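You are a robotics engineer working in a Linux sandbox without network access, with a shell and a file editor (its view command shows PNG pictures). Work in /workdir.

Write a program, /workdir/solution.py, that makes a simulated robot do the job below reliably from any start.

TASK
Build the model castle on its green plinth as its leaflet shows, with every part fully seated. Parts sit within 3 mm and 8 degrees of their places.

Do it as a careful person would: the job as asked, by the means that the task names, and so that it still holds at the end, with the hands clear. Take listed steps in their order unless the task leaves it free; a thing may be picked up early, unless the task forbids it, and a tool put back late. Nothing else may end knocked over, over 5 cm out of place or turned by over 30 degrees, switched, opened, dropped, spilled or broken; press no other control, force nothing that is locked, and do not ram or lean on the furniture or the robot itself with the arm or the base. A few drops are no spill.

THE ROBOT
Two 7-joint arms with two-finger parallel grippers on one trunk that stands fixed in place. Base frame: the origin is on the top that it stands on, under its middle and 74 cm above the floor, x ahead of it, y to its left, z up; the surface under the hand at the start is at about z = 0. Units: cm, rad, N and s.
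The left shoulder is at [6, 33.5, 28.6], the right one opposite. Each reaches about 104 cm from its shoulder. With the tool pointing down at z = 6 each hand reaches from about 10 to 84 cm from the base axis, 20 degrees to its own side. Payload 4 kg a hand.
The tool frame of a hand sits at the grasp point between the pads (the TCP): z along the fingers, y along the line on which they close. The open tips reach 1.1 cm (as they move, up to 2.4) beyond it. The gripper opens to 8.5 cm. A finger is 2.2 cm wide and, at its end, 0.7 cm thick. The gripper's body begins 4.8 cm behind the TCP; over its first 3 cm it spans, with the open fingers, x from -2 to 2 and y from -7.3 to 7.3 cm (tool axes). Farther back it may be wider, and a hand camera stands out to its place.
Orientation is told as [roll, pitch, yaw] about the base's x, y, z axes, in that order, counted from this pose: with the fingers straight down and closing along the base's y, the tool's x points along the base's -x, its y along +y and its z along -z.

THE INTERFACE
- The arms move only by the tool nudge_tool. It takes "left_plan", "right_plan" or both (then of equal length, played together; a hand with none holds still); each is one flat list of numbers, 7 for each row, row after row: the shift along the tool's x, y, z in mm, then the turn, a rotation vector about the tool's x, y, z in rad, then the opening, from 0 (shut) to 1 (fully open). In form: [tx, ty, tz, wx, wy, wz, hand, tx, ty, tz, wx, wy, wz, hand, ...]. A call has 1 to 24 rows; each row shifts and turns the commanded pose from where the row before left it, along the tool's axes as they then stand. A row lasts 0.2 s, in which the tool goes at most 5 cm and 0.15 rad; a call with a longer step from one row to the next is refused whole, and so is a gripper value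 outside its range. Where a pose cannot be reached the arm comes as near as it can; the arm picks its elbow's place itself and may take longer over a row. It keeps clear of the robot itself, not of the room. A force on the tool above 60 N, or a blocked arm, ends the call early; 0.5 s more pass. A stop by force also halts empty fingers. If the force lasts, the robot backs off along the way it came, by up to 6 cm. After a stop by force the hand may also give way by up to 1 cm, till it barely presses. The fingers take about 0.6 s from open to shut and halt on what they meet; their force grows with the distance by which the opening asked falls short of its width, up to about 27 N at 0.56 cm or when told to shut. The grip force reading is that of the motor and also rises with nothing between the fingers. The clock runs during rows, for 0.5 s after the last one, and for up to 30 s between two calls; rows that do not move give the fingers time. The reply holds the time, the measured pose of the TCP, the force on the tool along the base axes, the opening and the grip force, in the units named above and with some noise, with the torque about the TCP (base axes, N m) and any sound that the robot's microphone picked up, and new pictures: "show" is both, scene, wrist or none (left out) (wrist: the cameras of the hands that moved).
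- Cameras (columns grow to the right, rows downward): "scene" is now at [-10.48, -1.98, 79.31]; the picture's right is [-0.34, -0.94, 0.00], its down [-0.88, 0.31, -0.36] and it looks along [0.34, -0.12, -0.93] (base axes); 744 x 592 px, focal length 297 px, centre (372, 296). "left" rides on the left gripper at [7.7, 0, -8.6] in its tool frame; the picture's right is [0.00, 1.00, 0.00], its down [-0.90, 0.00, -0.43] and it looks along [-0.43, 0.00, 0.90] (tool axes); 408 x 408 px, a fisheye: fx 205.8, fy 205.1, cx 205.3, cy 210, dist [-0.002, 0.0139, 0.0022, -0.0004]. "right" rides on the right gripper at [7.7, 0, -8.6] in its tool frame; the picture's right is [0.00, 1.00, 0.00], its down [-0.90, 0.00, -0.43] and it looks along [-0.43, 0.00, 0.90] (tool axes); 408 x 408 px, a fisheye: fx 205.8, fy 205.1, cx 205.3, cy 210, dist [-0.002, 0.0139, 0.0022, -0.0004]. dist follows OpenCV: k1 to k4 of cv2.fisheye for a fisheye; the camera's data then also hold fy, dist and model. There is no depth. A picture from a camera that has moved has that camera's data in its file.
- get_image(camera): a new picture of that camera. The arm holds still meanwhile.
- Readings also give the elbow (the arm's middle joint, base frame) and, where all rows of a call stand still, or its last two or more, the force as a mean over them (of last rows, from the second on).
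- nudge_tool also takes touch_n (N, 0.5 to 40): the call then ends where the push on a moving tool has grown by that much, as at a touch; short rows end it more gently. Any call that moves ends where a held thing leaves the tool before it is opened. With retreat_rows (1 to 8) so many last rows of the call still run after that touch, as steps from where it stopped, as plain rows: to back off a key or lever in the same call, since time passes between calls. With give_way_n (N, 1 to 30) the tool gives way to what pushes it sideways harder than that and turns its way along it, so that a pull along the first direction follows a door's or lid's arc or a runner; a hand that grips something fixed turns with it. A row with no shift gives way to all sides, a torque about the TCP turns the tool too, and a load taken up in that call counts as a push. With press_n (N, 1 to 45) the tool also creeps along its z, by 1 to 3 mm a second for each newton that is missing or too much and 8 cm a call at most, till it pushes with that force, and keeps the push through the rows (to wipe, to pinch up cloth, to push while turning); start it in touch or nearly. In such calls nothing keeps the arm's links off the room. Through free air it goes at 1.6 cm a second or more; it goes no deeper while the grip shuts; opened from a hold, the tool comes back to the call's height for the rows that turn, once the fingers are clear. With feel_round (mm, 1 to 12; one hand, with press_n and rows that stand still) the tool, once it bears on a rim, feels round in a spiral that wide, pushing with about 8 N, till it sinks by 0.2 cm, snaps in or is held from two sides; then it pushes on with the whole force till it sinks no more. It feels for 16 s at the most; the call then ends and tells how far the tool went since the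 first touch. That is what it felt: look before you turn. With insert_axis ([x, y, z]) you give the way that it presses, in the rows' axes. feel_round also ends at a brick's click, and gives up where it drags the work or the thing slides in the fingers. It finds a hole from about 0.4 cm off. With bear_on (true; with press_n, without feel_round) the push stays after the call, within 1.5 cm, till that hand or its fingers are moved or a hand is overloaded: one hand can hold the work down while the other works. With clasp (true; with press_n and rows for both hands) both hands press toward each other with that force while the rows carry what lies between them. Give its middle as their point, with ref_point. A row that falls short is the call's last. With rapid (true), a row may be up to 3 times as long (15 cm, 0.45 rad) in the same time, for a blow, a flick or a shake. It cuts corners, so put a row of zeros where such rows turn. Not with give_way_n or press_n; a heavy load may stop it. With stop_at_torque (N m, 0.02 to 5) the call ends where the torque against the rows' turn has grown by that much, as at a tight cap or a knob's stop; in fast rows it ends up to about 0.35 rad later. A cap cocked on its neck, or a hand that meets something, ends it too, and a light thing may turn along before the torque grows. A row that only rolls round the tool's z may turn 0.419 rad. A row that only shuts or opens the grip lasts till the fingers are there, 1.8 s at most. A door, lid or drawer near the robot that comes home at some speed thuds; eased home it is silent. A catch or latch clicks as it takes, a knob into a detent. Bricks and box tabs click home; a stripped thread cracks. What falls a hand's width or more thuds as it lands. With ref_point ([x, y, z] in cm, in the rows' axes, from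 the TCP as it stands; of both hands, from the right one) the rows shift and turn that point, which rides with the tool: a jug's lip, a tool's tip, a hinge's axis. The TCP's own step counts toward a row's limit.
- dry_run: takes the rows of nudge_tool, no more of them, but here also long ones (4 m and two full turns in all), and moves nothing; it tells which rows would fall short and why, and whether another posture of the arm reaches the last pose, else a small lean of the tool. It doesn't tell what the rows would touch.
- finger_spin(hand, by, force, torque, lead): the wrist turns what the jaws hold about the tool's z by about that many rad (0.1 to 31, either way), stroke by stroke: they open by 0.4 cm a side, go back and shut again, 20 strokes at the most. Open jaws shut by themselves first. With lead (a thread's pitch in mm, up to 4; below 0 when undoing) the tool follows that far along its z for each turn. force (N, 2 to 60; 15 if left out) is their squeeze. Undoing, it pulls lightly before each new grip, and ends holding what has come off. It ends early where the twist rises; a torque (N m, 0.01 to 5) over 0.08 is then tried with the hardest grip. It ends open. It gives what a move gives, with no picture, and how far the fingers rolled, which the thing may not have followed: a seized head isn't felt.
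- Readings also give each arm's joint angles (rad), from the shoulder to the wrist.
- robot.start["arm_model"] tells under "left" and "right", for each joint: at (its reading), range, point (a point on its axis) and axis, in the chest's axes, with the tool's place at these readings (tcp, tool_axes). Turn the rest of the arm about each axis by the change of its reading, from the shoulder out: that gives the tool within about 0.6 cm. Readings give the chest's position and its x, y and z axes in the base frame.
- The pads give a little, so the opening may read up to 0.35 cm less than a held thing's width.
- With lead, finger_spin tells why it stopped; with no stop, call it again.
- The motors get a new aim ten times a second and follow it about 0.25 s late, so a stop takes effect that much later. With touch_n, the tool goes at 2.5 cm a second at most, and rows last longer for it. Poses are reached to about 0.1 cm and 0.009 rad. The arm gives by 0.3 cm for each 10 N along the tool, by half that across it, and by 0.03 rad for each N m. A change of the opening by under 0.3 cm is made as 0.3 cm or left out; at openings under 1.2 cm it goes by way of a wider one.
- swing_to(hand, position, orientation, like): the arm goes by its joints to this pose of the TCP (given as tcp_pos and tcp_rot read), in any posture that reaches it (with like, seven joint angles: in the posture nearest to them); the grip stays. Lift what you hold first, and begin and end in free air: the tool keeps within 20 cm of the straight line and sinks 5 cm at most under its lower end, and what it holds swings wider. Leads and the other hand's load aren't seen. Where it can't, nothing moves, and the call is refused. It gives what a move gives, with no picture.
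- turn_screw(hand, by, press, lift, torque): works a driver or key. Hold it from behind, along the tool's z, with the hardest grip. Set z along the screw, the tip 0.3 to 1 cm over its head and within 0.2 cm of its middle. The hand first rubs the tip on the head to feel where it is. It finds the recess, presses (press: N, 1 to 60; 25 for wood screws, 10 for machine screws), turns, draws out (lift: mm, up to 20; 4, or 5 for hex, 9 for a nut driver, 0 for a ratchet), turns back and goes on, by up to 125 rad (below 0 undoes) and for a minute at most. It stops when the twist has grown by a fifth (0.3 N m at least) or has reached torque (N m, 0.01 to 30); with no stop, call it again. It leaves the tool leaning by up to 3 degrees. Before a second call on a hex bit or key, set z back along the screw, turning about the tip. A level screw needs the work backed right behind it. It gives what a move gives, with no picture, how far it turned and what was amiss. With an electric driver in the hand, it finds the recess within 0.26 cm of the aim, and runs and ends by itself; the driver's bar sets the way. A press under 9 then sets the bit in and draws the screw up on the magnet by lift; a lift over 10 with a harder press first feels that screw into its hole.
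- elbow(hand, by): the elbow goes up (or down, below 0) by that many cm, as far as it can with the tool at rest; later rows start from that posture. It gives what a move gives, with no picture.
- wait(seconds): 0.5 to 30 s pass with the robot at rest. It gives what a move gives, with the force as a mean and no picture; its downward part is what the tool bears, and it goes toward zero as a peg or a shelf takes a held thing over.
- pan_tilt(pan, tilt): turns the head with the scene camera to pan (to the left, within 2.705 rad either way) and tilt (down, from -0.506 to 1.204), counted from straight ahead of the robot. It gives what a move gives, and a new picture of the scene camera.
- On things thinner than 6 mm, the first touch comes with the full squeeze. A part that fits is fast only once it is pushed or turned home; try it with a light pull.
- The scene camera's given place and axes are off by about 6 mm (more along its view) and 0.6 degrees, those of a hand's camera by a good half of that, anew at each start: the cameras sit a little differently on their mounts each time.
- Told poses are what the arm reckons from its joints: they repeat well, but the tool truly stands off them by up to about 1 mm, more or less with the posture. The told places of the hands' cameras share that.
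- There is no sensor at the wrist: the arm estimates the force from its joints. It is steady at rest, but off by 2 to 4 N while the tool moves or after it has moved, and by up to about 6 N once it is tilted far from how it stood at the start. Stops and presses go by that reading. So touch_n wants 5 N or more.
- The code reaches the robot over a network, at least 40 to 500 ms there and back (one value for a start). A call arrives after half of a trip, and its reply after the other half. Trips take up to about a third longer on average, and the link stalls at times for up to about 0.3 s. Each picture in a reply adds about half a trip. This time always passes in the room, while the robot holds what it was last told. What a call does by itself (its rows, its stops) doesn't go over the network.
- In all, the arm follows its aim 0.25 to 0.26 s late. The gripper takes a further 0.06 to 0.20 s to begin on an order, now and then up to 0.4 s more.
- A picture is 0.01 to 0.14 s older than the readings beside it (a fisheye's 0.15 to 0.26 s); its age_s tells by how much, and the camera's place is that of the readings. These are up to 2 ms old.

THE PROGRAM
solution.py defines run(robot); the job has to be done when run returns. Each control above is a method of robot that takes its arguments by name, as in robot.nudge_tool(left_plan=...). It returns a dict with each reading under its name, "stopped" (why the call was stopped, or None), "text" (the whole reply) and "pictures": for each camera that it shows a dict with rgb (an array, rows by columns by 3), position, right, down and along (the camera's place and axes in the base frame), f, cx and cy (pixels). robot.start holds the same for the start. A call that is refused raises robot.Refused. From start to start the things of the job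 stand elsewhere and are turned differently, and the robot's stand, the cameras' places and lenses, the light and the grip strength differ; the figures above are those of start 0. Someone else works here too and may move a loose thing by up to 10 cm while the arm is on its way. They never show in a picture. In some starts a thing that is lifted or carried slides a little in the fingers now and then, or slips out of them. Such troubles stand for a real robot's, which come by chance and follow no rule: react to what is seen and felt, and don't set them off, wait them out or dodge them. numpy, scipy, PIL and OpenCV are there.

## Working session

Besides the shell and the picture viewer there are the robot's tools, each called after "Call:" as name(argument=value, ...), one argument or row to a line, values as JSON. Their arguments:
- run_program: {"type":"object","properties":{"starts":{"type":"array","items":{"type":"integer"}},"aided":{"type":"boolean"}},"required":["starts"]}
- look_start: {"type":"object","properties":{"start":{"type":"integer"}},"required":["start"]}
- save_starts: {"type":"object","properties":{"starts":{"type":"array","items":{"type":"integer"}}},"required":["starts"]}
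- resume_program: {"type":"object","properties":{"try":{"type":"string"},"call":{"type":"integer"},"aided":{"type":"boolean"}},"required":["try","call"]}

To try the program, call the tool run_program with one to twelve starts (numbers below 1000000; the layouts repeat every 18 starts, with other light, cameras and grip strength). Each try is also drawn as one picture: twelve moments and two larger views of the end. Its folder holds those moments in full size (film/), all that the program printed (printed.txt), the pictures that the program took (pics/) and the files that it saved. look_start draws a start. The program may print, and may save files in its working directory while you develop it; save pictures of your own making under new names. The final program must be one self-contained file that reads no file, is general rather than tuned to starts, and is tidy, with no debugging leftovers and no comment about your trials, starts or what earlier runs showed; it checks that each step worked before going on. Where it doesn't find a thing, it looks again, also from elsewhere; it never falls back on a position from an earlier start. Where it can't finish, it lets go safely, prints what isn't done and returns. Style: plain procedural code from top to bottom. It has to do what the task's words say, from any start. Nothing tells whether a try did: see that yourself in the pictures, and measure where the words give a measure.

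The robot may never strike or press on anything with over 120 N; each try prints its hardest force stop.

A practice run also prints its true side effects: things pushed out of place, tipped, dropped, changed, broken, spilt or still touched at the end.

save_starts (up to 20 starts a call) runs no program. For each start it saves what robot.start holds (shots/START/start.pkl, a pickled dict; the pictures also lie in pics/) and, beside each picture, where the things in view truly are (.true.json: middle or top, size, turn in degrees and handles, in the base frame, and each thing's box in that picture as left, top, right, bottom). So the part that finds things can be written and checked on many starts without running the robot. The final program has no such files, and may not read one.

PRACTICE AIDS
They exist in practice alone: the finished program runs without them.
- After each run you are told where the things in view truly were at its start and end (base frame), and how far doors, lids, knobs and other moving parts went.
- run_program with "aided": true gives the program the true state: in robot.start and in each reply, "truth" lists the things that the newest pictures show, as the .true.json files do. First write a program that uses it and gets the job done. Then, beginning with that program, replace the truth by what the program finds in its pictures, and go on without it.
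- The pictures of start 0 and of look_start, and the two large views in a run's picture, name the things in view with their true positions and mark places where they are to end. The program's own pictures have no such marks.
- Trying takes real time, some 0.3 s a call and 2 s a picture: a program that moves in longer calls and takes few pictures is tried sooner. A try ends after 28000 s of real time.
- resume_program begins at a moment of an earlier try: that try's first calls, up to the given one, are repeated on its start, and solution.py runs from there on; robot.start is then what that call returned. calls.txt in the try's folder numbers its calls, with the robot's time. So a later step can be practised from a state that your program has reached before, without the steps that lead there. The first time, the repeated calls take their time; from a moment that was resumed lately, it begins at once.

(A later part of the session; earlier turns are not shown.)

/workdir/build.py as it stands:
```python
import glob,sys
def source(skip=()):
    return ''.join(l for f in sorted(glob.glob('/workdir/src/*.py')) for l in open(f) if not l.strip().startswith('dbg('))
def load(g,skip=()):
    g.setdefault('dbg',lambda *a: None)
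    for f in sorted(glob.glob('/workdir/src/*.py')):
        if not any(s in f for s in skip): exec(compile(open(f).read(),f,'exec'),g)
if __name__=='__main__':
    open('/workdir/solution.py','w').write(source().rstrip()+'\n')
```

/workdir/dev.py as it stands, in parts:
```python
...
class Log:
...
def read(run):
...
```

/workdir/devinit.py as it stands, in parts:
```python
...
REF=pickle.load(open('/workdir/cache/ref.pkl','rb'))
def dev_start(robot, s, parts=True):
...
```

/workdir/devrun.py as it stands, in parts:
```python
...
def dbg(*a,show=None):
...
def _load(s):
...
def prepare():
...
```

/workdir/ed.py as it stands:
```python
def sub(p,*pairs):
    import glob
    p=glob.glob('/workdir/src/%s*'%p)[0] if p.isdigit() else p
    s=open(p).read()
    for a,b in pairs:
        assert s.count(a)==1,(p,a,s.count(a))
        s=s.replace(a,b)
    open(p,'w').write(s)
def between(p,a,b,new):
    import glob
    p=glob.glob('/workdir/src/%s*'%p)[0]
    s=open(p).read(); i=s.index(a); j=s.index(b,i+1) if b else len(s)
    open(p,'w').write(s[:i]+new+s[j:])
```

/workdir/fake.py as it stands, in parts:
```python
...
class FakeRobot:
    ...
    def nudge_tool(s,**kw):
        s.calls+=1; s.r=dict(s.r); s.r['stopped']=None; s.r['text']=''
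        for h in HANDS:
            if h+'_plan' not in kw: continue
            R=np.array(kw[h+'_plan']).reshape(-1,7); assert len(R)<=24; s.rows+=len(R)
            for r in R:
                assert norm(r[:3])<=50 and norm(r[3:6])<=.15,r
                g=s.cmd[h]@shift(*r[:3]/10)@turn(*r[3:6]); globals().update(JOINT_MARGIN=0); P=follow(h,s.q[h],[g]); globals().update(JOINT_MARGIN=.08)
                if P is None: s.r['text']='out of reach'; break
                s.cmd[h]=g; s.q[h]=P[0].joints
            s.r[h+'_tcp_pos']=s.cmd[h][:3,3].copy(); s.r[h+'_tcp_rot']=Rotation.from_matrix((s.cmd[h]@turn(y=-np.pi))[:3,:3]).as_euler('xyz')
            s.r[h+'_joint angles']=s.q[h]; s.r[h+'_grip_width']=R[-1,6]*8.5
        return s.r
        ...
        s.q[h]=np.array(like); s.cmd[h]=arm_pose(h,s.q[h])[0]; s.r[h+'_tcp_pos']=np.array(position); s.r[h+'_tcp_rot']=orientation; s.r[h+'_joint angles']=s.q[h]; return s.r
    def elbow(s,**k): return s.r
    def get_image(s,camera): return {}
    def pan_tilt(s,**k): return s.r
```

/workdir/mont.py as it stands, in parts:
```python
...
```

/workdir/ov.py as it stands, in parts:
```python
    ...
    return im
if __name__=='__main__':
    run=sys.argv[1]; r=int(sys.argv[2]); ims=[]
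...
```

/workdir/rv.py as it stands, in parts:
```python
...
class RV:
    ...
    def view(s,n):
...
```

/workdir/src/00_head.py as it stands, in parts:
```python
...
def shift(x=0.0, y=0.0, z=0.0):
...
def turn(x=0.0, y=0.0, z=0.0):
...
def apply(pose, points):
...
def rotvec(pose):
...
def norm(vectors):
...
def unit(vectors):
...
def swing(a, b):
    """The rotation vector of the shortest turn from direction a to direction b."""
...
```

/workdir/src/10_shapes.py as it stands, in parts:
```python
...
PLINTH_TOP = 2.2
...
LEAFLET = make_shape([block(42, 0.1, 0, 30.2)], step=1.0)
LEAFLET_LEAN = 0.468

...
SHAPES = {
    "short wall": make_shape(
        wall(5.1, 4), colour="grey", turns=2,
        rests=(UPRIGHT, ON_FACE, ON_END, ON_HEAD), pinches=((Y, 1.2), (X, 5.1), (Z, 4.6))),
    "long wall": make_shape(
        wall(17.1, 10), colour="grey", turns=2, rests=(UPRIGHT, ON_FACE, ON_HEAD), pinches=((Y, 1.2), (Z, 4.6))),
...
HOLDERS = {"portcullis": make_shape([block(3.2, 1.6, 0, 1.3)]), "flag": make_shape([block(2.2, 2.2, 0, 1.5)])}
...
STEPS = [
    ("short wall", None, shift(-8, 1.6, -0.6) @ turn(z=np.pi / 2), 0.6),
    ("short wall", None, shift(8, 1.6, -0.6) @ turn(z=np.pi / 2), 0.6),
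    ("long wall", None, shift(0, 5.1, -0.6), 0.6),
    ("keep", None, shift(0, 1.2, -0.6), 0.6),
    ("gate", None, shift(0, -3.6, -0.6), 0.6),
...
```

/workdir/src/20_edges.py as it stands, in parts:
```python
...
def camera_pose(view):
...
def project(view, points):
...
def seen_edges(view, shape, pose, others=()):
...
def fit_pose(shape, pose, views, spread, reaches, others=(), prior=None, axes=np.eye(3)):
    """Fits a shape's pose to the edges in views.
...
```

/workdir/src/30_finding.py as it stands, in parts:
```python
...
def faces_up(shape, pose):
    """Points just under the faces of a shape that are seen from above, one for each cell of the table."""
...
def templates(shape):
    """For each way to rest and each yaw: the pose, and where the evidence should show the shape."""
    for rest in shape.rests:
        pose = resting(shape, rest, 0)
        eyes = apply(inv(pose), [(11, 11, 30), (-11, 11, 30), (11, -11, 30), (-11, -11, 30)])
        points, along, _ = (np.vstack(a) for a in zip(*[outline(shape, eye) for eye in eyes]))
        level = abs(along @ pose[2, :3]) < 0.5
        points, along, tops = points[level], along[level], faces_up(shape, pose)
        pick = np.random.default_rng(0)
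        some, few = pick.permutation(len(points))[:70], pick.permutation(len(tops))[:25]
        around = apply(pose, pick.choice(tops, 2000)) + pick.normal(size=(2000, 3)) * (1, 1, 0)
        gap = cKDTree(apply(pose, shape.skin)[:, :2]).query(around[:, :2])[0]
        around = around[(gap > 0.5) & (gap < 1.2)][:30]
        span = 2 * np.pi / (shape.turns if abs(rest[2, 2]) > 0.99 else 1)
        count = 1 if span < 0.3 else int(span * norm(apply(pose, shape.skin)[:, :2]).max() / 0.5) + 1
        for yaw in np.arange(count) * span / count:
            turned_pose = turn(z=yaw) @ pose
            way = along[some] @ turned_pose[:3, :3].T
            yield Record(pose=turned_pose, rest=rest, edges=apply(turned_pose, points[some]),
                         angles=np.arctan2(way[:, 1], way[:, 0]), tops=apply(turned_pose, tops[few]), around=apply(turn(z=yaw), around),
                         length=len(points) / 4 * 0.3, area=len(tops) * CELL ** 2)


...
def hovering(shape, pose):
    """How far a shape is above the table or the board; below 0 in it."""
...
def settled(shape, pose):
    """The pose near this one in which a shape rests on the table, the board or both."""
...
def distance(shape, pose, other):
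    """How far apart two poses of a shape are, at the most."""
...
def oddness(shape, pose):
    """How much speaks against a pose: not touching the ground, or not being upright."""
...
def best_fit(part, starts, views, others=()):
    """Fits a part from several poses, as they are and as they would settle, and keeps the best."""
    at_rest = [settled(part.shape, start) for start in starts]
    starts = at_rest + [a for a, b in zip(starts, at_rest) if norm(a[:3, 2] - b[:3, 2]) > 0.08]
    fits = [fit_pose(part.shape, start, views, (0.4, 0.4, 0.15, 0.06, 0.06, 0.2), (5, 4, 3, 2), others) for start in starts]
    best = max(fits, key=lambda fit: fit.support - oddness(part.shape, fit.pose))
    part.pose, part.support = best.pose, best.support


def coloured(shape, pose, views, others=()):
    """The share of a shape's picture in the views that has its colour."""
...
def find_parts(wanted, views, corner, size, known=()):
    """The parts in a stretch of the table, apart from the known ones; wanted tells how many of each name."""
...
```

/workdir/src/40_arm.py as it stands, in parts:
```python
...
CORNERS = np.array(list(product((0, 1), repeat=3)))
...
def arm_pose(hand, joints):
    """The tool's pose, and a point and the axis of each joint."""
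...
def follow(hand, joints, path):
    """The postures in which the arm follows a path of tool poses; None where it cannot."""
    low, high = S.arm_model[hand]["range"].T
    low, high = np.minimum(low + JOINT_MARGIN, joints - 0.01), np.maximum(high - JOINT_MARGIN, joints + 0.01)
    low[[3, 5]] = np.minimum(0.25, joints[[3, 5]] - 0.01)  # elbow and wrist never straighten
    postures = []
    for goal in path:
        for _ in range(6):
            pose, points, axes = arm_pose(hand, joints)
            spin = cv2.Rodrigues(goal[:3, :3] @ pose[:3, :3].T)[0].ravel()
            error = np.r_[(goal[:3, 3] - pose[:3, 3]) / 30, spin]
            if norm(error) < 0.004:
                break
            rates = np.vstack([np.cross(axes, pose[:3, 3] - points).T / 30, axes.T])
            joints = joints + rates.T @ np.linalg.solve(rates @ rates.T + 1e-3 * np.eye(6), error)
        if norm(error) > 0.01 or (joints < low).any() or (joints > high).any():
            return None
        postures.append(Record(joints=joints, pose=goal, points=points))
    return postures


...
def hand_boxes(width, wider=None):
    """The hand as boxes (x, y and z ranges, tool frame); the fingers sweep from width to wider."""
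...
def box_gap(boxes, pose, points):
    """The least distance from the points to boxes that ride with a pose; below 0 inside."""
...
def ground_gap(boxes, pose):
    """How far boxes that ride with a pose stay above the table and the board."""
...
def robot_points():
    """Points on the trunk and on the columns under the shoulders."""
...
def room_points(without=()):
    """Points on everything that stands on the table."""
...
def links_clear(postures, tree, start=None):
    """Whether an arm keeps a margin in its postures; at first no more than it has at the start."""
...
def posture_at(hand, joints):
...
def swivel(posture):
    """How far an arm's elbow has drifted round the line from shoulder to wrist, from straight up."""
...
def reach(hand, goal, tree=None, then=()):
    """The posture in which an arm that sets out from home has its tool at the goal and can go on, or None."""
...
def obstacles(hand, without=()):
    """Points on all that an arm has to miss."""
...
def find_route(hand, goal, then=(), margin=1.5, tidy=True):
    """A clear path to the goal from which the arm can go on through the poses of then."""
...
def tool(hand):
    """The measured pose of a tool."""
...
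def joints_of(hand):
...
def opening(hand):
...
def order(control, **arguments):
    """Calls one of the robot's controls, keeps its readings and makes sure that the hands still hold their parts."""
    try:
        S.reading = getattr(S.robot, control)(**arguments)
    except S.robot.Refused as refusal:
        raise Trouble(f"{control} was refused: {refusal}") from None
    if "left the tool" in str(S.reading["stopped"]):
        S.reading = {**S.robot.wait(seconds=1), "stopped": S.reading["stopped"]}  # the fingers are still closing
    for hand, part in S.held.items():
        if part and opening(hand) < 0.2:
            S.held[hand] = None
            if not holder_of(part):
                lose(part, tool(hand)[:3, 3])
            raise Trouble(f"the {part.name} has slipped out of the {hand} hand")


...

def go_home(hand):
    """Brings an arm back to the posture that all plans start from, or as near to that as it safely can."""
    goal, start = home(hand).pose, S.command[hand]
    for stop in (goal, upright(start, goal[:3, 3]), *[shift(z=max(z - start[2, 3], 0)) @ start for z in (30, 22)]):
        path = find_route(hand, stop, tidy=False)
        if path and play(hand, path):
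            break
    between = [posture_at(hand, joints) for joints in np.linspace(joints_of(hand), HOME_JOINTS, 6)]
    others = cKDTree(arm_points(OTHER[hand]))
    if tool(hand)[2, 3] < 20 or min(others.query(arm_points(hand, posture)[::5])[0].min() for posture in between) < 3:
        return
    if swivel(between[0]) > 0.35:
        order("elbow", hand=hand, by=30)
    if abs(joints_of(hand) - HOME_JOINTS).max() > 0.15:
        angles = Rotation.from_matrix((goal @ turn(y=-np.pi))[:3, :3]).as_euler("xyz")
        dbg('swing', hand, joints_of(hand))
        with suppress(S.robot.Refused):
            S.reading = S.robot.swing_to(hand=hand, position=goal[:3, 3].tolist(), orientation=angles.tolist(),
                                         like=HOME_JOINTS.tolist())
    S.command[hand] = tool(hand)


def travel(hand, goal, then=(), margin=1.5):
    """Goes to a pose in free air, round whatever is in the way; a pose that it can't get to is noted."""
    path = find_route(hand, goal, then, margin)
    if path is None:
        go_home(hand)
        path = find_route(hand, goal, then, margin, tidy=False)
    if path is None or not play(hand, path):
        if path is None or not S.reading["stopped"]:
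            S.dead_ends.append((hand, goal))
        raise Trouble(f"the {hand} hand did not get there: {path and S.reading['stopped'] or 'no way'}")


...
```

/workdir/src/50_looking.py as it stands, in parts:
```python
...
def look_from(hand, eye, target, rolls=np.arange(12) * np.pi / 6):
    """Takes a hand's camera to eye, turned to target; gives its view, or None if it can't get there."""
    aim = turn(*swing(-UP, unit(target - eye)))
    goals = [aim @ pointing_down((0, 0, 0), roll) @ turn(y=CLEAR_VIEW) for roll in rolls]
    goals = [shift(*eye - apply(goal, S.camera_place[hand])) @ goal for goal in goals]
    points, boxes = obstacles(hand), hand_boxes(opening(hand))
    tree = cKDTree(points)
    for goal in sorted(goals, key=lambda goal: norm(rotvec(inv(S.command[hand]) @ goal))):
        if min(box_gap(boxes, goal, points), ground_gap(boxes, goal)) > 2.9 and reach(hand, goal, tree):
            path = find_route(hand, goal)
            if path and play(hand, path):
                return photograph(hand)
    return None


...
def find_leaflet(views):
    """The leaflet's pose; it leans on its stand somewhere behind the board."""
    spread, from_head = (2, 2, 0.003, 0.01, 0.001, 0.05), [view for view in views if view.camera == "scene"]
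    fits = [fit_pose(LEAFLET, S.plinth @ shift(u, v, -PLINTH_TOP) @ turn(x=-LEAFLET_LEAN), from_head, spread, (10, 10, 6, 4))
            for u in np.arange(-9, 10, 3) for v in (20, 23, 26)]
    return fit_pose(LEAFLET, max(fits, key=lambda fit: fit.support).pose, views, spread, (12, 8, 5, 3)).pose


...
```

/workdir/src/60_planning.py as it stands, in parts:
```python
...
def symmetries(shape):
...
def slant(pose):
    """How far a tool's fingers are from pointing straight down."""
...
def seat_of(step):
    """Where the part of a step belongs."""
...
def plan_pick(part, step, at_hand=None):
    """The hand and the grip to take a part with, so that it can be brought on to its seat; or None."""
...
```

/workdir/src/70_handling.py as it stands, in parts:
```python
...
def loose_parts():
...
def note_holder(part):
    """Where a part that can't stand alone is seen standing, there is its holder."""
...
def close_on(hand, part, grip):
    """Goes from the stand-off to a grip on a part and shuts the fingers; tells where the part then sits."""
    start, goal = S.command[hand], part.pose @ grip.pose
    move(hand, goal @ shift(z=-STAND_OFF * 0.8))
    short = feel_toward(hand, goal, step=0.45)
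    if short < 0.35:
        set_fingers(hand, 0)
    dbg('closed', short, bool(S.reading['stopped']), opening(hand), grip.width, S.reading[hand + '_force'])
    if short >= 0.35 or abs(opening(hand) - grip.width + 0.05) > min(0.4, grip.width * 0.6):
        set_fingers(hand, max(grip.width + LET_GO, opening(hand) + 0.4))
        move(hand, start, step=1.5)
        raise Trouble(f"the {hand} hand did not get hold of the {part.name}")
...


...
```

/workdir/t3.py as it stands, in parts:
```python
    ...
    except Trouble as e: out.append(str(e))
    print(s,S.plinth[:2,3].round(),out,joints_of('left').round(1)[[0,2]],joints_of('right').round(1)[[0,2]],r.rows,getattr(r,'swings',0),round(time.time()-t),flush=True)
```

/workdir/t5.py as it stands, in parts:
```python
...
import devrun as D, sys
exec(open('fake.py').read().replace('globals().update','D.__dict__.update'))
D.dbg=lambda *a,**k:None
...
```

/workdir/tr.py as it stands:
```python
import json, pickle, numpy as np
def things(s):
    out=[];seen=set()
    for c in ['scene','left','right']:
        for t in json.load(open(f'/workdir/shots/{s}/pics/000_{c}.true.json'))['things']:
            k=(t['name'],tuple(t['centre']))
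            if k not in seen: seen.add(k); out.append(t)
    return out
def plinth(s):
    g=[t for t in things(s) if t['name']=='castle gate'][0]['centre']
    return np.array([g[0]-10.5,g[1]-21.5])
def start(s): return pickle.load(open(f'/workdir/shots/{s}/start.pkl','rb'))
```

```bash
cd /workdir && grep -m2 REFUSED runs/020_start44/printed.txt | cut -c1-400; python3 - <<'E'
import dev,numpy as np
L=dev.read('runs/020_start44')
for n in range(314,357):
    k,kw,r=L[n]
    if 'left_joint angles' in r and (k!='nudge_tool' or 'left_plan' in kw) and k!='get_image': print(n,k,np.round(r['left_joint angles'],2),np.round(r['left_tcp_pos']))
print(np.array(L[0][2]['arm_model']['left']['range']).round(2).tolist())
E
```

```text
  [350] REFUSED swing_to it found no way there; nothing moved
  [352] REFUSED swing_to it found no way there; nothing moved
314 nudge_tool [-1.32  0.81  0.31  1.61 -0.49  1.48  2.89] [18. 66. 12.]
315 nudge_tool [ 0.25  0.17 -0.35  1.84  0.06  1.14 -0.07] [36. 15. 26.]
316 swing_to [ 0.49  0.15 -0.07  1.85  0.01  1.14 -0.01] [36. 15. 26.]
317 nudge_tool [-1.07  0.4  -0.15  2.32  0.11  0.44  2.44] [23. 56.  8.]
319 nudge_tool [-1.05  0.43 -0.14  2.33  0.13  0.4   2.42] [23. 56.  7.]
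320 nudge_tool [-1.01  0.55 -0.09  2.36  0.18  0.24  2.39] [23. 56.  3.]
321 nudge_tool [-1.01  0.55 -0.09  2.36  0.18  0.24  2.39] [23. 56.  3.]
322 nudge_tool [-1.08  0.4  -0.17  2.31  0.14  0.44  2.42] [23. 56.  8.]
323 nudge_tool [-1.38 -0.4  -1.73  2.35 -0.23  0.89  1.13] [22. 25. 15.]
325 nudge_tool [-1.37 -0.4  -1.74  2.35 -0.23  0.89  1.13] [22. 25. 15.]
326 nudge_tool [-1.46 -0.44 -1.82  2.38 -0.29  0.83  1.18] [22. 25. 13.]
328 nudge_tool [-1.48 -0.44 -1.82  2.4  -0.3   0.8   1.19] [22. 25. 13.]
329 nudge_tool [-1.53 -0.47 -1.88  2.41 -0.35  0.76  1.23] [22. 25. 12.]
330 nudge_tool [-1.53 -0.46 -1.88  2.41 -0.34  0.76  1.23] [22. 25. 12.]
331 nudge_tool [-1.3  -0.38 -1.69  2.3  -0.21  0.96  1.08] [22. 23. 17.]
333 nudge_tool [-0.93  0.13 -0.55  2.41  0.57  0.84  2.  ] [19. 51. 16.]
335 nudge_tool [-1.29  0.87 -0.48  1.57  0.32  1.53  2.75] [21. 61. 12.]
337 nudge_tool [-1.03  0.52  0.25  1.69 -0.11  1.5   0.56] [18. 60. 20.]
338 nudge_tool [-0.8   0.68  0.97  1.92 -0.55  1.42 -1.55] [15. 60. 15.]
340 nudge_tool [-0.8   0.68  0.97  1.92 -0.55  1.41 -1.55] [15. 60. 15.]
341 nudge_tool [-0.17  0.64  1.15  2.37 -0.58  0.78 -1.9 ] [15. 53.  8.]
343 nudge_tool [-0.2   0.66  1.11  2.39 -0.62  0.75 -1.87] [15. 53.  7.]
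344 nudge_tool [-0.34  0.73  0.94  2.44 -0.79  0.6  -1.72] [14. 52.  3.]
345 nudge_tool [-0.34  0.73  0.94  2.44 -0.79  0.6  -1.72] [14. 52.  3.]
346 nudge_tool [-0.17  0.62  1.17  2.41 -0.57  0.75 -1.87] [14. 52.  8.]
347 nudge_tool [ 1.95  0.24  2.07  2.17 -0.26  1.18 -0.65] [28. 27. 24.]
348 nudge_tool [ 2.61 -0.38  1.76  1.88  0.4   1.21 -0.43] [36. 15. 26.]
349 elbow [ 2.75 -0.25  2.06  1.87  0.24  1.16 -0.23] [36. 15. 26.]
351 nudge_tool [ 2.75 -0.24  2.06  1.87  0.24  1.16 -0.23] [36. 15. 26.]
353 nudge_tool [ 2.74 -0.24  2.05  1.88  0.23  1.15 -0.21] [36. 15. 26.]
355 nudge_tool [ 2.76 -0.25  2.06  1.87  0.24  1.16 -0.24] [36. 15. 26.]
[[-3.05, 3.05], [-2.2, 2.2], [-3.05, 3.05], [0.03, 2.53], [-3.05, 3.05], [-2.04, 2.04], [-3.05, 3.05]]
```

```bash
cd /workdir && cat devinit.py | head -40; cat sv.py; python3 - <<'E'
import json,glob
for s in (3,4):
    f=glob.glob('shots/%d/pics/*scene*.true.json'%s)[0]
    T=json.load(open(f)); T=T if isinstance(T,list) else T.get('things',T)
    for t in T:
        if any(w in t['name'] for w in ('leaf','stand','board','plinth','long')): print(s,{k:v for k,v in t.items() if k not in('box',)})
E
ls runs/020_start39 | head -20; cat rv.py
```

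```text
from tr import things as _things, plinth as _plinth
import pickle
TRUE={'short castle wall':'short wall','long castle wall':'long wall','castle keep':'keep','castle gate':'gate','portcullis':'portcullis','gatehouse top':'gatehouse top','grey tower foot':'tower foot','white turret':'turret','blue turret roof':'roof','keep battlement':'battlement','red flag':'flag'}
REF=pickle.load(open('/workdir/cache/ref.pkl','rb'))
def dev_start(robot, s, parts=True):
    begin(robot)
    p=_plinth(s); S.plinth=shift(p[0],p[1],2.2)@turn(z=-np.pi/2)
    S.leaflet=S.plinth@shift(0,22.5,-2.2)@turn(x=-0.468)
    if parts: S.parts=[Record(name=n,pose=p,shape=SHAPES[n]) for n,p in REF[s]]
"""exec after build.load: loads survey data"""
from cam import load as _load
import glob, dev, pickle, os
exec(open('/workdir/devinit.py').read())
np.set_printoptions(precision=2,suppress=True,linewidth=200)
CAMT=frame([0,1,0],[-.9024,0,-.431],[-.431,0,.9024],[7.7,0,-8.6])
def load_view(f,width=8.5):
    cam=f.split('_')[-1][:-4]; v=make_view(_load(f),cam); v.file=f
    if cam!='scene': v.tool=v.told@inv(CAMT); v.blockers=[(hand_boxes(width)[:-2],v.tool)]
    return v
def load_survey(s,cal=True):
    d=glob.glob('/workdir/runs/01[12]_start%d'%(s%18+18))[0]
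    L=dev.read(d); dev_start(Record(start=L[0][2]),s%18)
    views=[load_view(f) for f in sorted(glob.glob(d+'/pics/*.png')) if '/000_' not in f]
    c='/workdir/cache/cal%d.pkl'%s
    if cal and os.path.exists(c): S.plinth,S.mount=pickle.load(open(c,'rb'))
    return views
def draw(v,things,z=2,col=(0,0,255)):
    im=cv2.resize(v.rgb[:,:,::-1],None,fx=z,fy=z,interpolation=cv2.INTER_CUBIC)
    for sh,p in things:
        e=seen_edges(v,sh,p)
        if len(e[0]):
          for u in project(v,apply(p,e[0])): cv2.circle(im,tuple(((u+.5)*z-.5).round().astype(int)),1 if z>3 else 0,col,-1)
    return im
def crop(v,im,c,r,z):
    u=((project(v,c)+.5)*z).astype(int); p=cv2.copyMakeBorder(im,600,600,600,600,0); u=np.clip(u+600,r,np.array(p.shape[1::-1])-r); return p[u[1]-r:u[1]+r,u[0]-r:u[0]+r]
def load_saved(s):
    V,st=pickle.load(open('/workdir/cache/survey%d.pkl'%s,'rb')); vars(S).update(st)
    for v in V: v.smooth=cv2.GaussianBlur(np.float32(v.rgb),(0,0),.6)
    return V
3 {'name': 'long castle wall', 'centre': [51.4, -15.2, 0.6], 'size': [17.1, 1.2, 4.6], 'yaw': -90.0, 'tilt': 90, 'foot_top_z': [0.0, 1.2]}
3 {'name': 'castle plinth', 'centre': [30.5, 1.5, 2.0], 'size': [23.0, 15.0, 2.1], 'yaw': -90.0, 'tilt': 0, 'foot_top_z': [0.9, 3.0]}
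4 {'name': 'long castle wall', 'centre': [42.3, -8.3, 3.2], 'size': [17.1, 1.2, 4.6], 'yaw': -153.0, 'tilt': 0, 'foot_top_z': [0.9, 5.5]}
4 {'name': 'castle plinth', 'centre': [30.5, 11.5, 2.0], 'size': [23.0, 15.0, 2.1], 'yaw': -90.0, 'tilt': 0, 'foot_top_z': [0.9, 3.0]}
calls.txt
dbg.txt
film
film.png
log.pkl
ov
pics
printed.txt
solution.py
state103.pkl
state109.pkl
state116.pkl
state122.pkl
state128.pkl
state135.pkl
state141.pkl
state151.pkl
state158.pkl
state165.pkl
state172.pkl
"""rebuild views of a run: RV('018_start36').view(n)"""
from devrun import *
import devrun as D, json, glob, dev
from PIL import Image
from ov import draw, load_ov
from mont import mont
class RV:
    def __init__(s,run):
        s.d=glob.glob('/workdir/runs/%s*'%run)[0]; s.L=dev.read(s.d); s.run=run; s.R=[]; last={}
        for name,kw,r in s.L: last={**last,**r}; s.R.append(last)
        st=s.L[0][2]
        S.arm_model={h:{k:np.array(v) for k,v in st['arm_model'][h].items()} for h in HANDS}; S.chest=np.array(st['chest position']); S.robot_points=robot_points()
        s.log=[l for l in open(s.d+'/dbg.txt').read().split('\n') if l[:4].strip().isdigit()]
        fs=sorted((f for f in glob.glob(s.d+'/pics/*.png') if not f.split('/')[-1].startswith('000_')),key=lambda f:int(f.split('/')[-1].split('_')[0]))
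        ns=[n for n,(name,kw,r) in enumerate(s.L) if name in('get_image','pan_tilt')]; assert len(ns)==len(fs),(len(ns),len(fs)); s.files=dict(zip(ns,fs))
    def ov(s,n): return load_ov(s.run,n)
    def images(s,a,b): return [n for n in range(a,b+1) if s.L[n][0]=='get_image']
    def view(s,n):
        cam=s.L[n][1]['camera']; f=s.files[n][:-4]
        p=json.load(open(f+'.json')); p['rgb']=np.array(Image.open(f+'.png').convert('RGB')); S.reading=s.R[n]
        v=make_view(p,cam); v.blockers=[(FIXED_BOXES,np.eye(4))]+[b for h in HANDS for b in arm_blockers(h,h==cam)]
        v.truth=s.R[n]['truth']; v.n=n; return v
    def find(s,word): return [(int(l[:4]),l) for l in s.log if word in l]
```

```bash
cd /workdir && cat > t6.py <<'E'
from devrun import *
import devrun as D
from ov import draw
from mont import mont
np.set_printoptions(precision=2,suppress=True,linewidth=200)
for s in range(9):
    V=D._load(s); L=inv(S.plinth)@S.leaflet
    f=fit_pose(LEAFLET,S.leaflet,V,(2,2,1,.05,.05,.05),(8,5,3,2,2)); M=inv(S.plinth)@f.pose
    print(s,L[:3,3]+[0,0,2.2],rotvec(L),'free',M[:3,3]+[0,0,2.2],rotvec(M),round(f.support,2))
V=D._load(3)
c=apply(S.leaflet,(21,0,0))
W=sorted([v for v in V if v.camera!='scene'],key=lambda v:norm(camera_pose(v)[:3,3]-c))[:4]
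ims=[]
for v in W:
    im=cv2.resize(v.rgb[:,:,::-1],None,fx=4,fy=4,interpolation=cv2.INTER_CUBIC)
    e=seen_edges(v,LEAFLET,S.leaflet)
    for u in project(v,apply(S.leaflet,e[0])): cv2.circle(im,tuple(((u+.5)*4-.5).round().astype(int)),2,(0,0,255),-1)
    u=((project(v,c)+.5)*4).astype(int)+400; p=cv2.copyMakeBorder(im,400,400,400,400,0); ims.append(p[u[1]-300:u[1]+300,u[0]-300:u[0]+300])
cv2.imwrite('v/a.png',np.vstack([np.hstack(ims[:2]),np.hstack(ims[2:])]))
E
python3 t6.py
```

```text
0 [ 2.54 23.63  0.46] [-0.49 -0.01 -0.01] free [ 2.32 23.61  0.41] [-0.45  0.02  0.01] 0.28
1 [ 3.37 23.34  0.06] [-0.48  0.    0.07] free [ 3.15 23.29 -0.26] [-0.47  0.02  0.09] 0.26
2 [-0.18 23.07  0.37] [-0.47  0.02 -0.03] free [-0.37 22.89  0.63] [-0.48  0.02 -0.03] 0.35
3 [ 0.61 24.49  0.41] [-0.47 -0.    0.04] free [ 0.6  23.88  1.1 ] [-0.5  -0.01  0.02] 0.39
4 [ 5.09 25.78  0.11] [-0.49 -0.    0.  ] free [ 5.05 26.01 -0.2 ] [-0.42 -0.01 -0.01] 0.3
5 [ 6.08 24.5   0.17] [-0.48  0.02 -0.03] free [ 6.01 24.47  0.15] [-0.42  0.03 -0.02] 0.31
6 [-4.15 22.15  0.42] [-0.48  0.    0.02] free [-4.25 21.63  1.1 ] [-0.51 -0.    0.01] 0.34
7 [ 4.47 23.74  0.09] [-0.48 -0.02  0.05] free [ 4.44 23.75  0.13] [-0.43 -0.04  0.03] 0.3
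8 [ 1.25 25.02  0.23] [-0.48  0.01  0.04] free [ 1.33 25.15  0.02] [-0.42  0.01  0.03] 0.28
```

View /workdir/v/a.png

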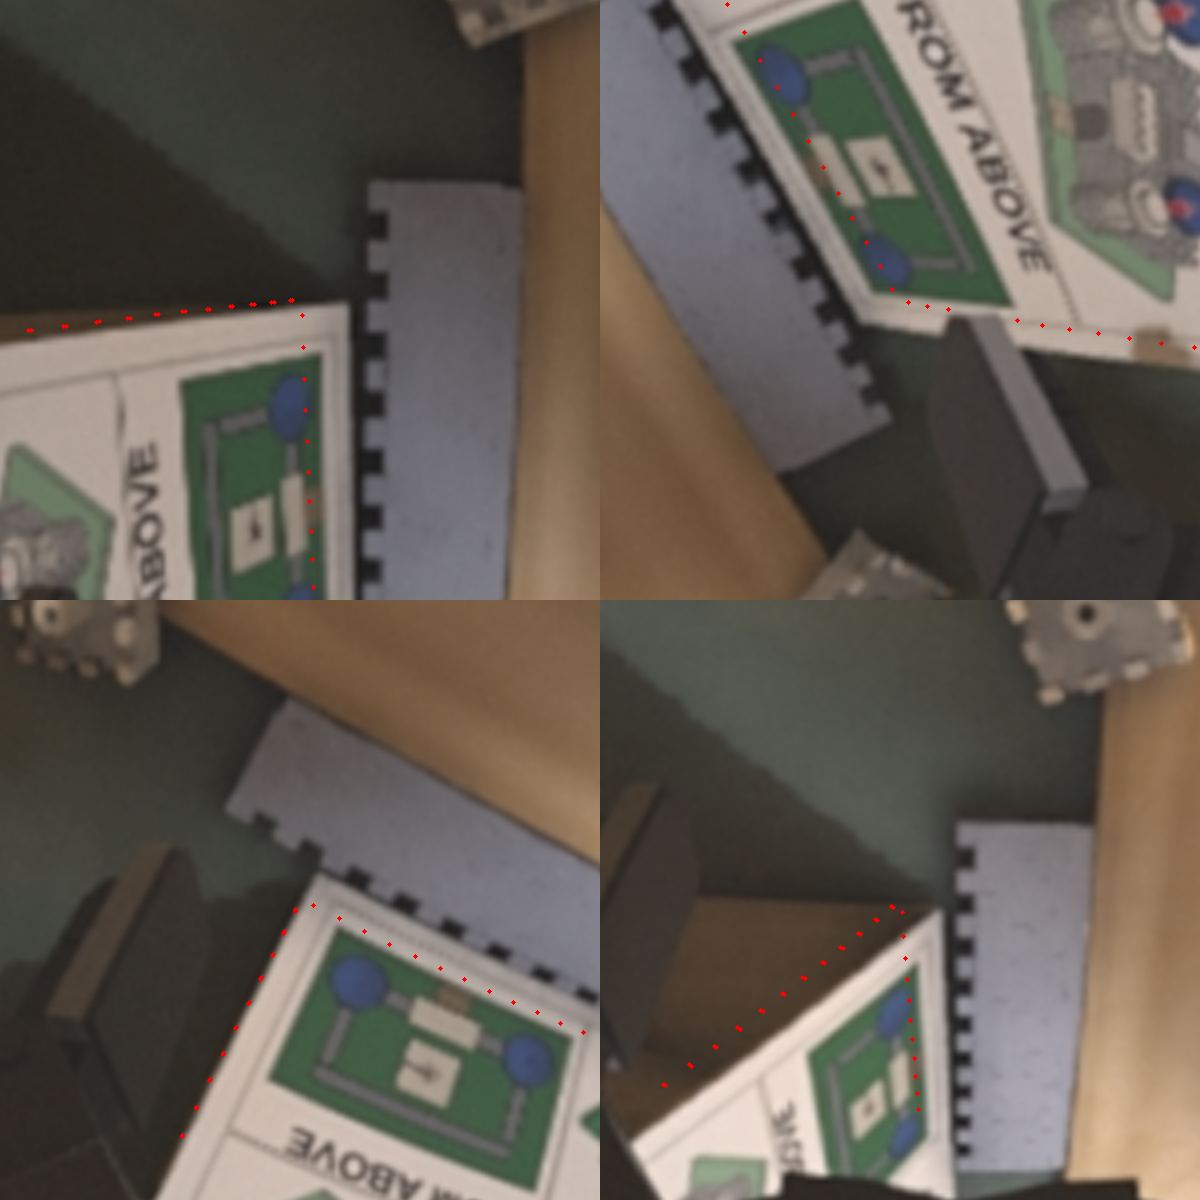

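```bash
cd /workdir && cat > t6.py <<'E'
from devrun import *
import devrun as D
from scipy.optimize import least_squares
np.set_printoptions(precision=3,suppress=True,linewidth=200)
V=D._load(3)
c=apply(S.leaflet,(21,0,0))
W=sorted([v for v in V if v.camera!='scene'],key=lambda v:norm(camera_pose(v)[:3,3]-c))[:4]
def tri(P):
    px=[(((project(v,c)+.5)*4).astype(int)-300+np.array(p))/4-.5 for v,p in zip(W,P)]
    r=least_squares(lambda x:np.concatenate([project(v,x)-p for v,p,q in zip(W,px,P) if q[0]>0]),c)
    return apply(inv(S.plinth),r.x)+[0,0,2.2],abs(r.fun).max()
print(tri([(348,303),(262,322),(318,272),(342,310)]))
print(tri([(369,180),(292,418),(226,205),(357,222)]))
# bright-sheet polygon fit: free size
for s in range(9):
    V=D._load(s); best=None
    for dv,dz in product((-2,-1,0),(0,1,2)):
        f=fit_pose(LEAFLET,shift(dv,0,dz)@S.leaflet,V,(2,2,1,.05,.05,.05),(4,3,3,2,2))
        if best is None or f.support>best.support: best=f
    M=inv(S.plinth)@best.pose; print(s,M[:3,3]+[0,0,2.2],rotvec(M),round(best.support,2))
E
python3 t6.py
```

```text
(array([21.509, 23.699,  0.571]), np.float64(0.3783397742818124))
(array([25.26 , 23.081,  1.014]), np.float64(0.8029299886816545))
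0 [ 2.618 22.611  0.39 ] [-0.52  -0.001  0.008] 0.5
1 [ 3.43  21.53   0.416] [-0.5   -0.002  0.045] 0.37
2 [-0.352 21.878  0.403] [-0.513  0.014 -0.05 ] 0.5
3 [ 0.583 23.265  0.44 ] [-0.524 -0.009  0.018] 0.5
4 [ 4.75  24.146  0.388] [-0.511  0.004  0.004] 0.47
5 [ 6.172 23.029  0.369] [-0.523  0.012 -0.05 ] 0.51
6 [-4.232 20.998  0.465] [-0.521 -0.001  0.011] 0.49
7 [ 4.131 22.124  0.352] [-0.519 -0.012  0.048] 0.48
8 [ 1.184 24.028  1.112] [-0.505  0.004  0.025] 0.36
```

```bash
cd /workdir && python3 - <<'E'
from ed import *
sub('10',("LEAFLET_LEAN = 0.468","LEAFLET_LEAN, LEAFLET_FOOT = 0.523, 0.42"))
sub('50',("""    spread, from_head = (2, 2, 0.003, 0.01, 0.001, 0.05), [view for view in views if view.camera == "scene"]
    fits = [fit_pose(LEAFLET, S.plinth @ shift(u, v, -PLINTH_TOP) @ turn(x=-LEAFLET_LEAN), from_head, spread, (10, 10, 6, 4))
            for u in np.arange(-9, 10, 3) for v in (20, 23, 26)]
    return fit_pose(LEAFLET, max(fits, key=lambda fit: fit.support).pose, views, spread, (12, 8, 5, 3)).pose
""","""    spread, from_head = (2, 2, 0.003, 0.0003, 0.0003, 0.05), [view for view in views if view.camera == "scene"]
    leaning = S.plinth @ shift(z=LEAFLET_FOOT - PLINTH_TOP) @ turn(x=-LEAFLET_LEAN)
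    starts = [shift(*S.plinth[:3, :2] @ (u, v)) @ leaning for u in np.arange(-9, 10, 3) for v in (20, 23, 26)]
    rough = max((fit_pose(LEAFLET, start, from_head, spread, (10, 10, 6, 4)) for start in starts), key=lambda fit: fit.support)
    fits = [fit_pose(LEAFLET, shift(x) @ rough.pose, views, spread, (8, 5, 4, 3, 2)) for x in (-1.5, -0.7, 0, 0.7)]
    return max(fits, key=lambda fit: fit.support).pose
"""))
sub('devinit.py',("shift(0,22.5,-2.2)@turn(x=-0.468)","shift(0,22.5,-1.8)@turn(x=-0.523)"))
sub('devrun.py',("    for v in V: v.smooth=cv2.GaussianBlur(np.float32(v.rgb),(0,0),.6)\n    return V\ndef survey","    for v in V: v.smooth=cv2.GaussianBlur(np.float32(v.rgb),(0,0),.6)\n    S.leaflet=find_leaflet(V)\n    return V\ndef survey"))
E
cat > t6.py <<'E'
from devrun import *
import devrun as D
np.set_printoptions(precision=3,suppress=True,linewidth=200)
import glob
print(sorted(glob.glob('cache/survey*')))
for s in range(9):
    V=D._load(s); M=inv(S.plinth)@S.leaflet; H=inv(S.plinth)@find_leaflet([v for v in V if v.camera=='scene'][:2])
    print(s,M[:3,3]+[0,0,2.2],rotvec(M),round(fit_pose(LEAFLET,S.leaflet,V,[.001]*6,(2,)).support,2),H[:2,3])
E
python3 t6.py
```

```text
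['cache/survey0.pkl', 'cache/survey1.pkl', 'cache/survey2.pkl', 'cache/survey3.pkl', 'cache/survey4.pkl', 'cache/survey5.pkl', 'cache/survey6.pkl', 'cache/survey7.pkl', 'cache/survey8.pkl']
0 [ 2.627 22.599  0.42 ] [-0.523 -0.002  0.007] 0.5 [ 2.625 22.643]
1 [ 2.739 21.49   0.421] [-0.523 -0.01   0.039] 0.49 [ 2.699 21.61 ]
2 [-0.364 21.86   0.42 ] [-0.523  0.014 -0.051] 0.49 [-0.3   21.823]
3 [ 0.571 23.262  0.421] [-0.523 -0.005  0.02 ] 0.5 [ 0.656 23.308]
4 [ 4.775 24.139  0.42 ] [-0.523 -0.     0.001] 0.46 [ 4.896 24.171]
5 [ 6.161 23.02   0.419] [-0.523  0.013 -0.049] 0.5 [ 6.165 22.982]
6 [-4.236 21.01   0.423] [-0.523 -0.003  0.01 ] 0.48 [-4.187 21.021]
7 [ 4.155 22.108  0.42 ] [-0.523 -0.013  0.048] 0.47 [ 4.173 22.058]
8 [ 1.119 23.547  0.418] [-0.523 -0.001  0.005] 0.37 [ 1.175 23.468]
```

```bash
cd /workdir && python3 - <<'E'
from ed import *
sub('40',("""    low[[3, 5]] = np.minimum(0.25, joints[[3, 5]] - 0.01)  # elbow and wrist never straighten
""","""    low[[3, 5]] = np.minimum(0.25, joints[[3, 5]] - 0.01)  # elbow and wrist never straighten
    high[2] = min(high[2], max(1.8, abs(joints[2]) + 0.2))  # nor does the upper arm wind up
    low[2] = -high[2]
"""),
("""def go_home(hand):""",'''def raise_elbow(hand):
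    """Undoes the drift of an elbow, with the tool at rest, if there is room for that."""
    way = [posture_at(hand, joints_of(hand))]
    for _ in range(40):
        pose, points, axes = arm_pose(hand, way[-1].joints)
        spare = np.linalg.svd(np.vstack([np.cross(axes, pose[:3, 3] - points).T, axes.T]))[2][-1]
        way.append(max((posture_at(hand, way[-1].joints + step * spare) for step in (0.08, -0.08)), key=lambda p: p.points[3, 2]))
    if swivel(way[0]) > 0.3 and abs(way[-1].joints[2]) < abs(way[0].joints[2]):
        if links_clear(way[::2], cKDTree(obstacles(hand)), way[0]):
            dbg('elbow', hand, joints_of(hand))
            order("elbow", hand=hand, by=30)
            S.command[hand] = tool(hand)


def go_home(hand):'''),
("""    if swivel(between[0]) > 0.35:
        order("elbow", hand=hand, by=30)
""","""    raise_elbow(hand)
"""),
("""is noted.\"\"\"
    path = find_route(hand, goal, then, margin)
""","""is noted.\"\"\"
    raise_elbow(hand)
    path = find_route(hand, goal, then, margin)
"""),
("if part and opening(hand) < 0.2:","if part and opening(hand) < 0.08:"))
sub('50',("""    aim = turn(*swing(-UP, unit(target - eye)))
""","""    raise_elbow(hand)
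    aim = turn(*swing(-UP, unit(target - eye)))
"""))
sub('70',("min(0.4, grip.width * 0.6)","min(0.4, grip.width * 0.3)"))
sub('30',("""    best = max(fits, key=lambda fit: fit.support - oddness(part.shape, fit.pose))
""","""    best = max(fits, key=lambda fit: fit.support + 0.3 * coloured(part.shape, fit.pose, views, others) - oddness(part.shape, fit.pose))
"""),
("""        points, along, tops = points[level], along[level], faces_up(shape, pose)
""","""        points, along = points[level], along[level]
        tops = shape.skin if shape.colour == "red" else faces_up(shape, pose)  # the flag shows next to nothing from above
"""))
sub('fake.py',("    def elbow(s,**k): return s.r\n","""    def elbow(s,hand,by):
        h=hand; s.elbows=getattr(s,'elbows',0)+1; q=s.q[h]; Z=[]
        for _ in range(100):
            pose,points,axes=arm_pose(h,q); n=np.linalg.svd(np.vstack([np.cross(axes,pose[:3,3]-points).T,axes.T]))[2][-1]
            q=max((q+.03*k*n for k in (1,-1)),key=lambda q:arm_pose(h,q)[1][3,2]); Z.append((q,arm_pose(h,q)[1][3,2]))
        q=next(q for q,z in Z if z>Z[-1][1]-.5); P=follow(h,q,[s.cmd[h]])
        if P: s.q[h]=P[0].joints; s.r=dict(s.r); s.r[h+'_joint angles']=s.q[h]
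        return s.r
"""))
sub('t3.py',("getattr(r,'swings',0),","getattr(r,'swings',0),getattr(r,'elbows',0),"))
E
cat findtest.py; (python3 t3.py 0 2 8 > /tmp/a.txt 2>&1 & python3 t3.py 3 6 13 > /tmp/b.txt 2>&1; wait); cat /tmp/a.txt /tmp/b.txt
```

```text
import build,time,sys; build.load(globals()); exec(open('sv.py').read())
from collections import Counter
for sh in SHAPES.values(): sh.templates=list(templates(sh))
def dist(sh,p,q):
    N=sh.turns*(5 if sh.turns>4 else 1); k=np.arange(N)*2*np.pi/N; C=sh.bounds[[0,1,2],CORNERS]
    return min(norm(apply(p@turn(z=a),C)-apply(q,C)).mean() for a in k)
for s in map(int,sys.argv[1:]):
    V=load_saved(s); t=time.time()
    C=find_parts(Counter(n for n,p in REF[s]),V,S.plinth[:2,3]-(32,56),(66,112)); out=[]
    for c in C:
        d=min(dist(c.shape,c.pose,p) for n,p in REF[s] if n==c.name)
        if d>.35 or c.rating<.52: out.append('%s d%.1f r%.2f s%.2f'%(c.name,d,c.rating,c.support))
    pickle.dump([(c.name,c.pose) for c in C],open('cache/found%d.pkl'%s,'wb'))
    print(s,round(time.time()-t),len(C),'; '.join(out),flush=True)
0 [30. -8.] [6, 40, 3, 3, 3, 3, 3, 3, 3, 2, 3, 3, 3, 3, 3, 3, 2, 3] [0.8 0.4] [-0. -0.] 1754 3 34 26
2 [30.  2.] [4, 39, 3, 3, 3, 3, 3, 3, 3, 3, 3, 3, 3, 3, 3, 3, 3, 3] [0.5 0.3] [0.8 0.4] 1789 0 35 21
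8 [26. 16.] [6, 37, 3, 3, 3, 3, 3, 3, 3, 2, 3, 1, 3, 2, 3, 3, 3, 3] [0.5 0.2] [0.4 0.2] 1826 9 26 28
3 [30.  2.] [6, 39, 3, 3, 2, 3, 3, 3, 3, 2, 3, 2, 3, 3, 2, 3, 3, 3] [0.5 0.3] [0.7 0.3] 1699 1 34 22
6 [26.  2.] [6, 38, 3, 3, 2, 2, 3, 3, 3, 3, 3, 3, 3, 3, 3, 3, 3, 3] [0.5 0.2] [0.4 0.2] 1800 1 39 25
13 [30. 12.] [3, 40, 3, 3, 3, 3, 3, 3, 3, 3, 3, 1, 3, 2, 3, 3, 3, 3] [0.4 0.2] [0.4 0.2] 1607 3 28 25
```

```bash
cd /workdir && cat > findtest.py <<'E'
from devrun import *
import devrun as D
for sh in SHAPES.values(): sh.templates=list(templates(sh))
S.robot_points=robot_points()
def dist(sh,p,q):
    N=sh.turns*(5 if sh.turns>4 else 1); k=np.arange(N)*2*np.pi/N; C=sh.bounds[[0,1,2],CORNERS]
    return min(norm(apply(p@turn(z=a),C)-apply(q,C)).mean() for a in k)
for s in map(int,sys.argv[1:]):
    V=D._load(s); t=time.time()
    C=find_parts(Counter(n for n,p in REF[s]),V,S.plinth[:2,3]-(32,56),(66,112)); out=[]
    for c in C:
        d=min(dist(c.shape,c.pose,p) for n,p in REF[s] if n==c.name)
        if d>.35 or c.rating<.52 or c.name=='flag': out.append('%s d%.1f r%.2f s%.2f'%(c.name,d,c.rating,c.support))
    pickle.dump([(c.name,c.pose) for c in C],open('cache/found%d.pkl'%s,'wb'))
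    print(s,round(time.time()-t),len(C),'; '.join(out),flush=True)
E
(python3 findtest.py 0 1 2 3 4 > /tmp/a.txt 2>&1 & python3 findtest.py 5 6 7 8 > /tmp/b.txt 2>&1; wait); cat /tmp/a.txt /tmp/b.txt; cat plantest.py
```

```text
0 39 15 flag d0.2 r0.68 s0.29
1 34 15 flag d0.2 r0.71 s0.34
2 35 15 roof d0.4 r0.89 s0.60; battlement d0.6 r0.51 s0.33; flag d0.3 r0.75 s0.37
3 33 15 keep d0.9 r0.69 s0.50; flag d0.2 r0.69 s0.33; battlement d0.1 r0.49 s0.39
4 31 15 flag d0.2 r0.72 s0.33
5 35 15 flag d0.2 r0.73 s0.35
6 34 15 flag d0.3 r0.74 s0.36
7 34 15 flag d0.2 r0.67 s0.31; battlement d0.2 r0.52 s0.41
8 32 15 flag d0.2 r0.71 s0.34
import build,time,sys; t=time.time(); build.load(globals()); exec(open('sv.py').read()); exec(open('fake.py').read())
for n,sh in SHAPES.items(): sh.grips=grips(sh)
print(round(time.time()-t),[len(sh.grips) for sh in SHAPES.values()])
for s in map(int,sys.argv[1:]):
    R=FakeRobot(s); dev_start(R,s); S.built={}; out=[]
    S.holders=[Record(shape=HOLDERS[p.name],pose=p.pose) for p in S.parts if p.name in HOLDERS]
    if s==3:
        S.leaflet=shift(53.9,1,0)@turn(z=-np.pi/2)@turn(x=-.468)
        k=[p for p in S.parts if p.name=='keep'][0]; k.pose=k.pose@shift(z=7.4)@turn(x=np.pi)
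    for p in S.parts: p.pose=shift(z=-hovering(p.shape,p.pose))@p.pose
    for step,(name,*_) in enumerate(STEPS):
        part=[p for p in S.parts if p.name==name and not any(p is q for q in S.built.values())][0]; t=time.time()
        P=plan_pick(part,step); t=time.time()-t
        if P is None: out.append('%s NONE %.0fs'%(name,t))
        elif P.action!='place' or t>4 or slant(P.pose)>.1 or s==4: out.append('%s %s %s w%.1f sl%.1f/%.1f z%.1f c%.1f %.0fs'%(name,P.hand[0],P.action,P.width,slant(part.pose@P.pose),slant(P.pose),apply(P.pose,(0,0,tip_reach(P.width)))[2],P.cost,t))
        part.pose=seat_of(step); S.built[step]=part
    print(s,'; '.join(out),flush=True)
```

```bash
cd /workdir && cat > plantest.py <<'E'
from devrun import *
import devrun as D
exec(open('fake.py').read().replace('globals().update','D.__dict__.update'))
D.dbg=lambda *a,**k:None
prepare()
def setup(s):
    R=FakeRobot(s); D.dev_start(R,s)
    if os.path.exists('cache/found%d.pkl'%s) and os.path.exists('cache/survey%d.pkl'%s):
        D._load(s); S.parts=[Record(name=n,shape=SHAPES[n],pose=p) for n,p in pickle.load(open('cache/found%d.pkl'%s,'rb'))]
    S.holders=[Record(shape=HOLDERS[p.name],pose=None,part=p) for p in S.parts if p.name in HOLDERS]
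    for p in S.parts:
        q=settled(p.shape,p.pose)
        if distance(p.shape,q,p.pose)<.4: p.pose=q
        note_holder(p)
if __name__=='__main__':
  for s in map(int,sys.argv[1:]):
    setup(s); out=[]
    for step,(name,*_) in enumerate(STEPS):
        part=[p for p in loose_parts() if p.name==name][0]; t=time.time()
        P=plan_pick(part,step); t=time.time()-t
        if P is None: out.append('%s NONE %.0fs'%(name,t))
        elif P.action!='place' or t>4 or P.cost>.85: out.append('%s %s %s w%.1f sl%.1f/%.1f c%.1f m%.2f %.0fs'%(name,P.hand[0],P.action,P.width,slant(part.pose@P.pose),slant(P.pose),P.cost,P.margin,t))
        part.pose=seat_of(step); S.built[step]=part
    print(s,'; '.join(out),flush=True)
E
(python3 plantest.py 3 0 1 2 > /tmp/a.txt 2>&1 & python3 plantest.py 5 6 7 8 > /tmp/b.txt 2>&1; wait); cat /tmp/a.txt /tmp/b.txt
```

```text
3 short wall r hand over w5.1 sl0.3/1.3 c0.5 m0.60 1s; long wall NONE 1s; keep r hand over w4.0 sl0.3/1.3 c0.2 m0.60 1s; gatehouse top l hand over w6.2 sl0.3/1.3 c0.3 m0.60 1s
0 gatehouse top l set down w6.2 sl1.0/0.5 c0.3 m0.60 0s; tower foot r set down w4.4 sl0.0/0.3 c0.2 m0.60 9s
1 turret l hand over w4.4 sl1.0/2.1 c0.4 m0.60 1s
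2 keep l set down w4.0 sl0.5/1.0 c0.2 m0.60 1s
5 short wall r set down w5.1 sl0.5/0.5 c0.7 m0.60 5s; roof r place w4.8 sl0.1/0.3 c1.0 m0.60 2s
6 short wall r hand over w5.1 sl0.3/1.8 c0.5 m0.60 2s; short wall r set down w5.1 sl0.5/0.5 c0.3 m0.60 3s; gatehouse top l set down w6.2 sl1.0/0.5 c0.3 m0.60 0s; tower foot r place w4.4 sl0.3/0.3 c0.4 m0.60 8s; turret r hand over w4.4 sl1.0/2.1 c0.4 m0.60 1s
7 short wall l hand over w5.1 sl0.0/1.6 c0.5 m0.60 1s; keep r hand over w4.0 sl0.3/1.3 c0.2 m0.60 1s; turret r hand over w4.4 sl0.8/2.4 c0.4 m0.60 2s
8 turret l hand over w4.4 sl1.0/2.1 c0.4 m0.60 1s
```

```bash
cd /workdir && cat > t7.py <<'E'
from plantest import *
np.set_printoptions(precision=2,suppress=True,linewidth=200)
setup(3)
part=[p for p in S.parts if p.name=='long wall'][0]
L=apply(inv(S.plinth)@part.pose,part.shape.skin)+[0,0,2.2]; print(L.min(0),L.max(0),hovering(part.shape,part.pose),part.pose[2])
pts=room_points([part]); n=0
for g in part.shape.grips:
  for sp in symmetries(part.shape):
    pose=part.pose@sp@g.pose
    if g.width>4 and slant(pose)<.6:
        u=apply(inv(S.plinth),pose[:3,3])[0]
        if u>21:
            b=hand_boxes(g.width,g.width+.7)
            print('u%.1f sl%.2f c%.2f gg%.2f bg%.2f'%(u,slant(pose),g.cost,ground_gap(b,pose),box_gap(b,pose,pts)),[bool(reach(h,pose@shift(z=-5))) for h in HANDS]) if ground_gap(b,pose)>-.35 else 0
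E
python3 t7.py | head -40
```

```text
[ 8.13 18.54 -0.01] [25.24 23.21  1.2 ] 8.770761894538737e-15 [-0.   1.   0.   0.6]
u23.7 sl0.00 c0.83 gg-0.30 bg0.31 [True, True]
u23.7 sl0.00 c0.83 gg-0.30 bg0.31 [True, True]
u23.3 sl0.26 c1.00 gg-0.29 bg-0.27 [True, True]
u23.3 sl0.26 c1.00 gg-0.29 bg-0.27 [True, True]
u24.6 sl0.26 c1.01 gg-0.34 bg1.41 [False, True]
u24.6 sl0.26 c1.01 gg-0.34 bg1.41 [False, True]
u23.7 sl0.00 c1.21 gg-0.02 bg0.31 [True, True]
u23.7 sl0.00 c1.21 gg-0.02 bg0.31 [True, True]
u21.5 sl0.26 c1.42 gg-0.14 bg-0.30 [False, True]
u21.5 sl0.26 c1.42 gg-0.14 bg-0.30 [False, True]
```

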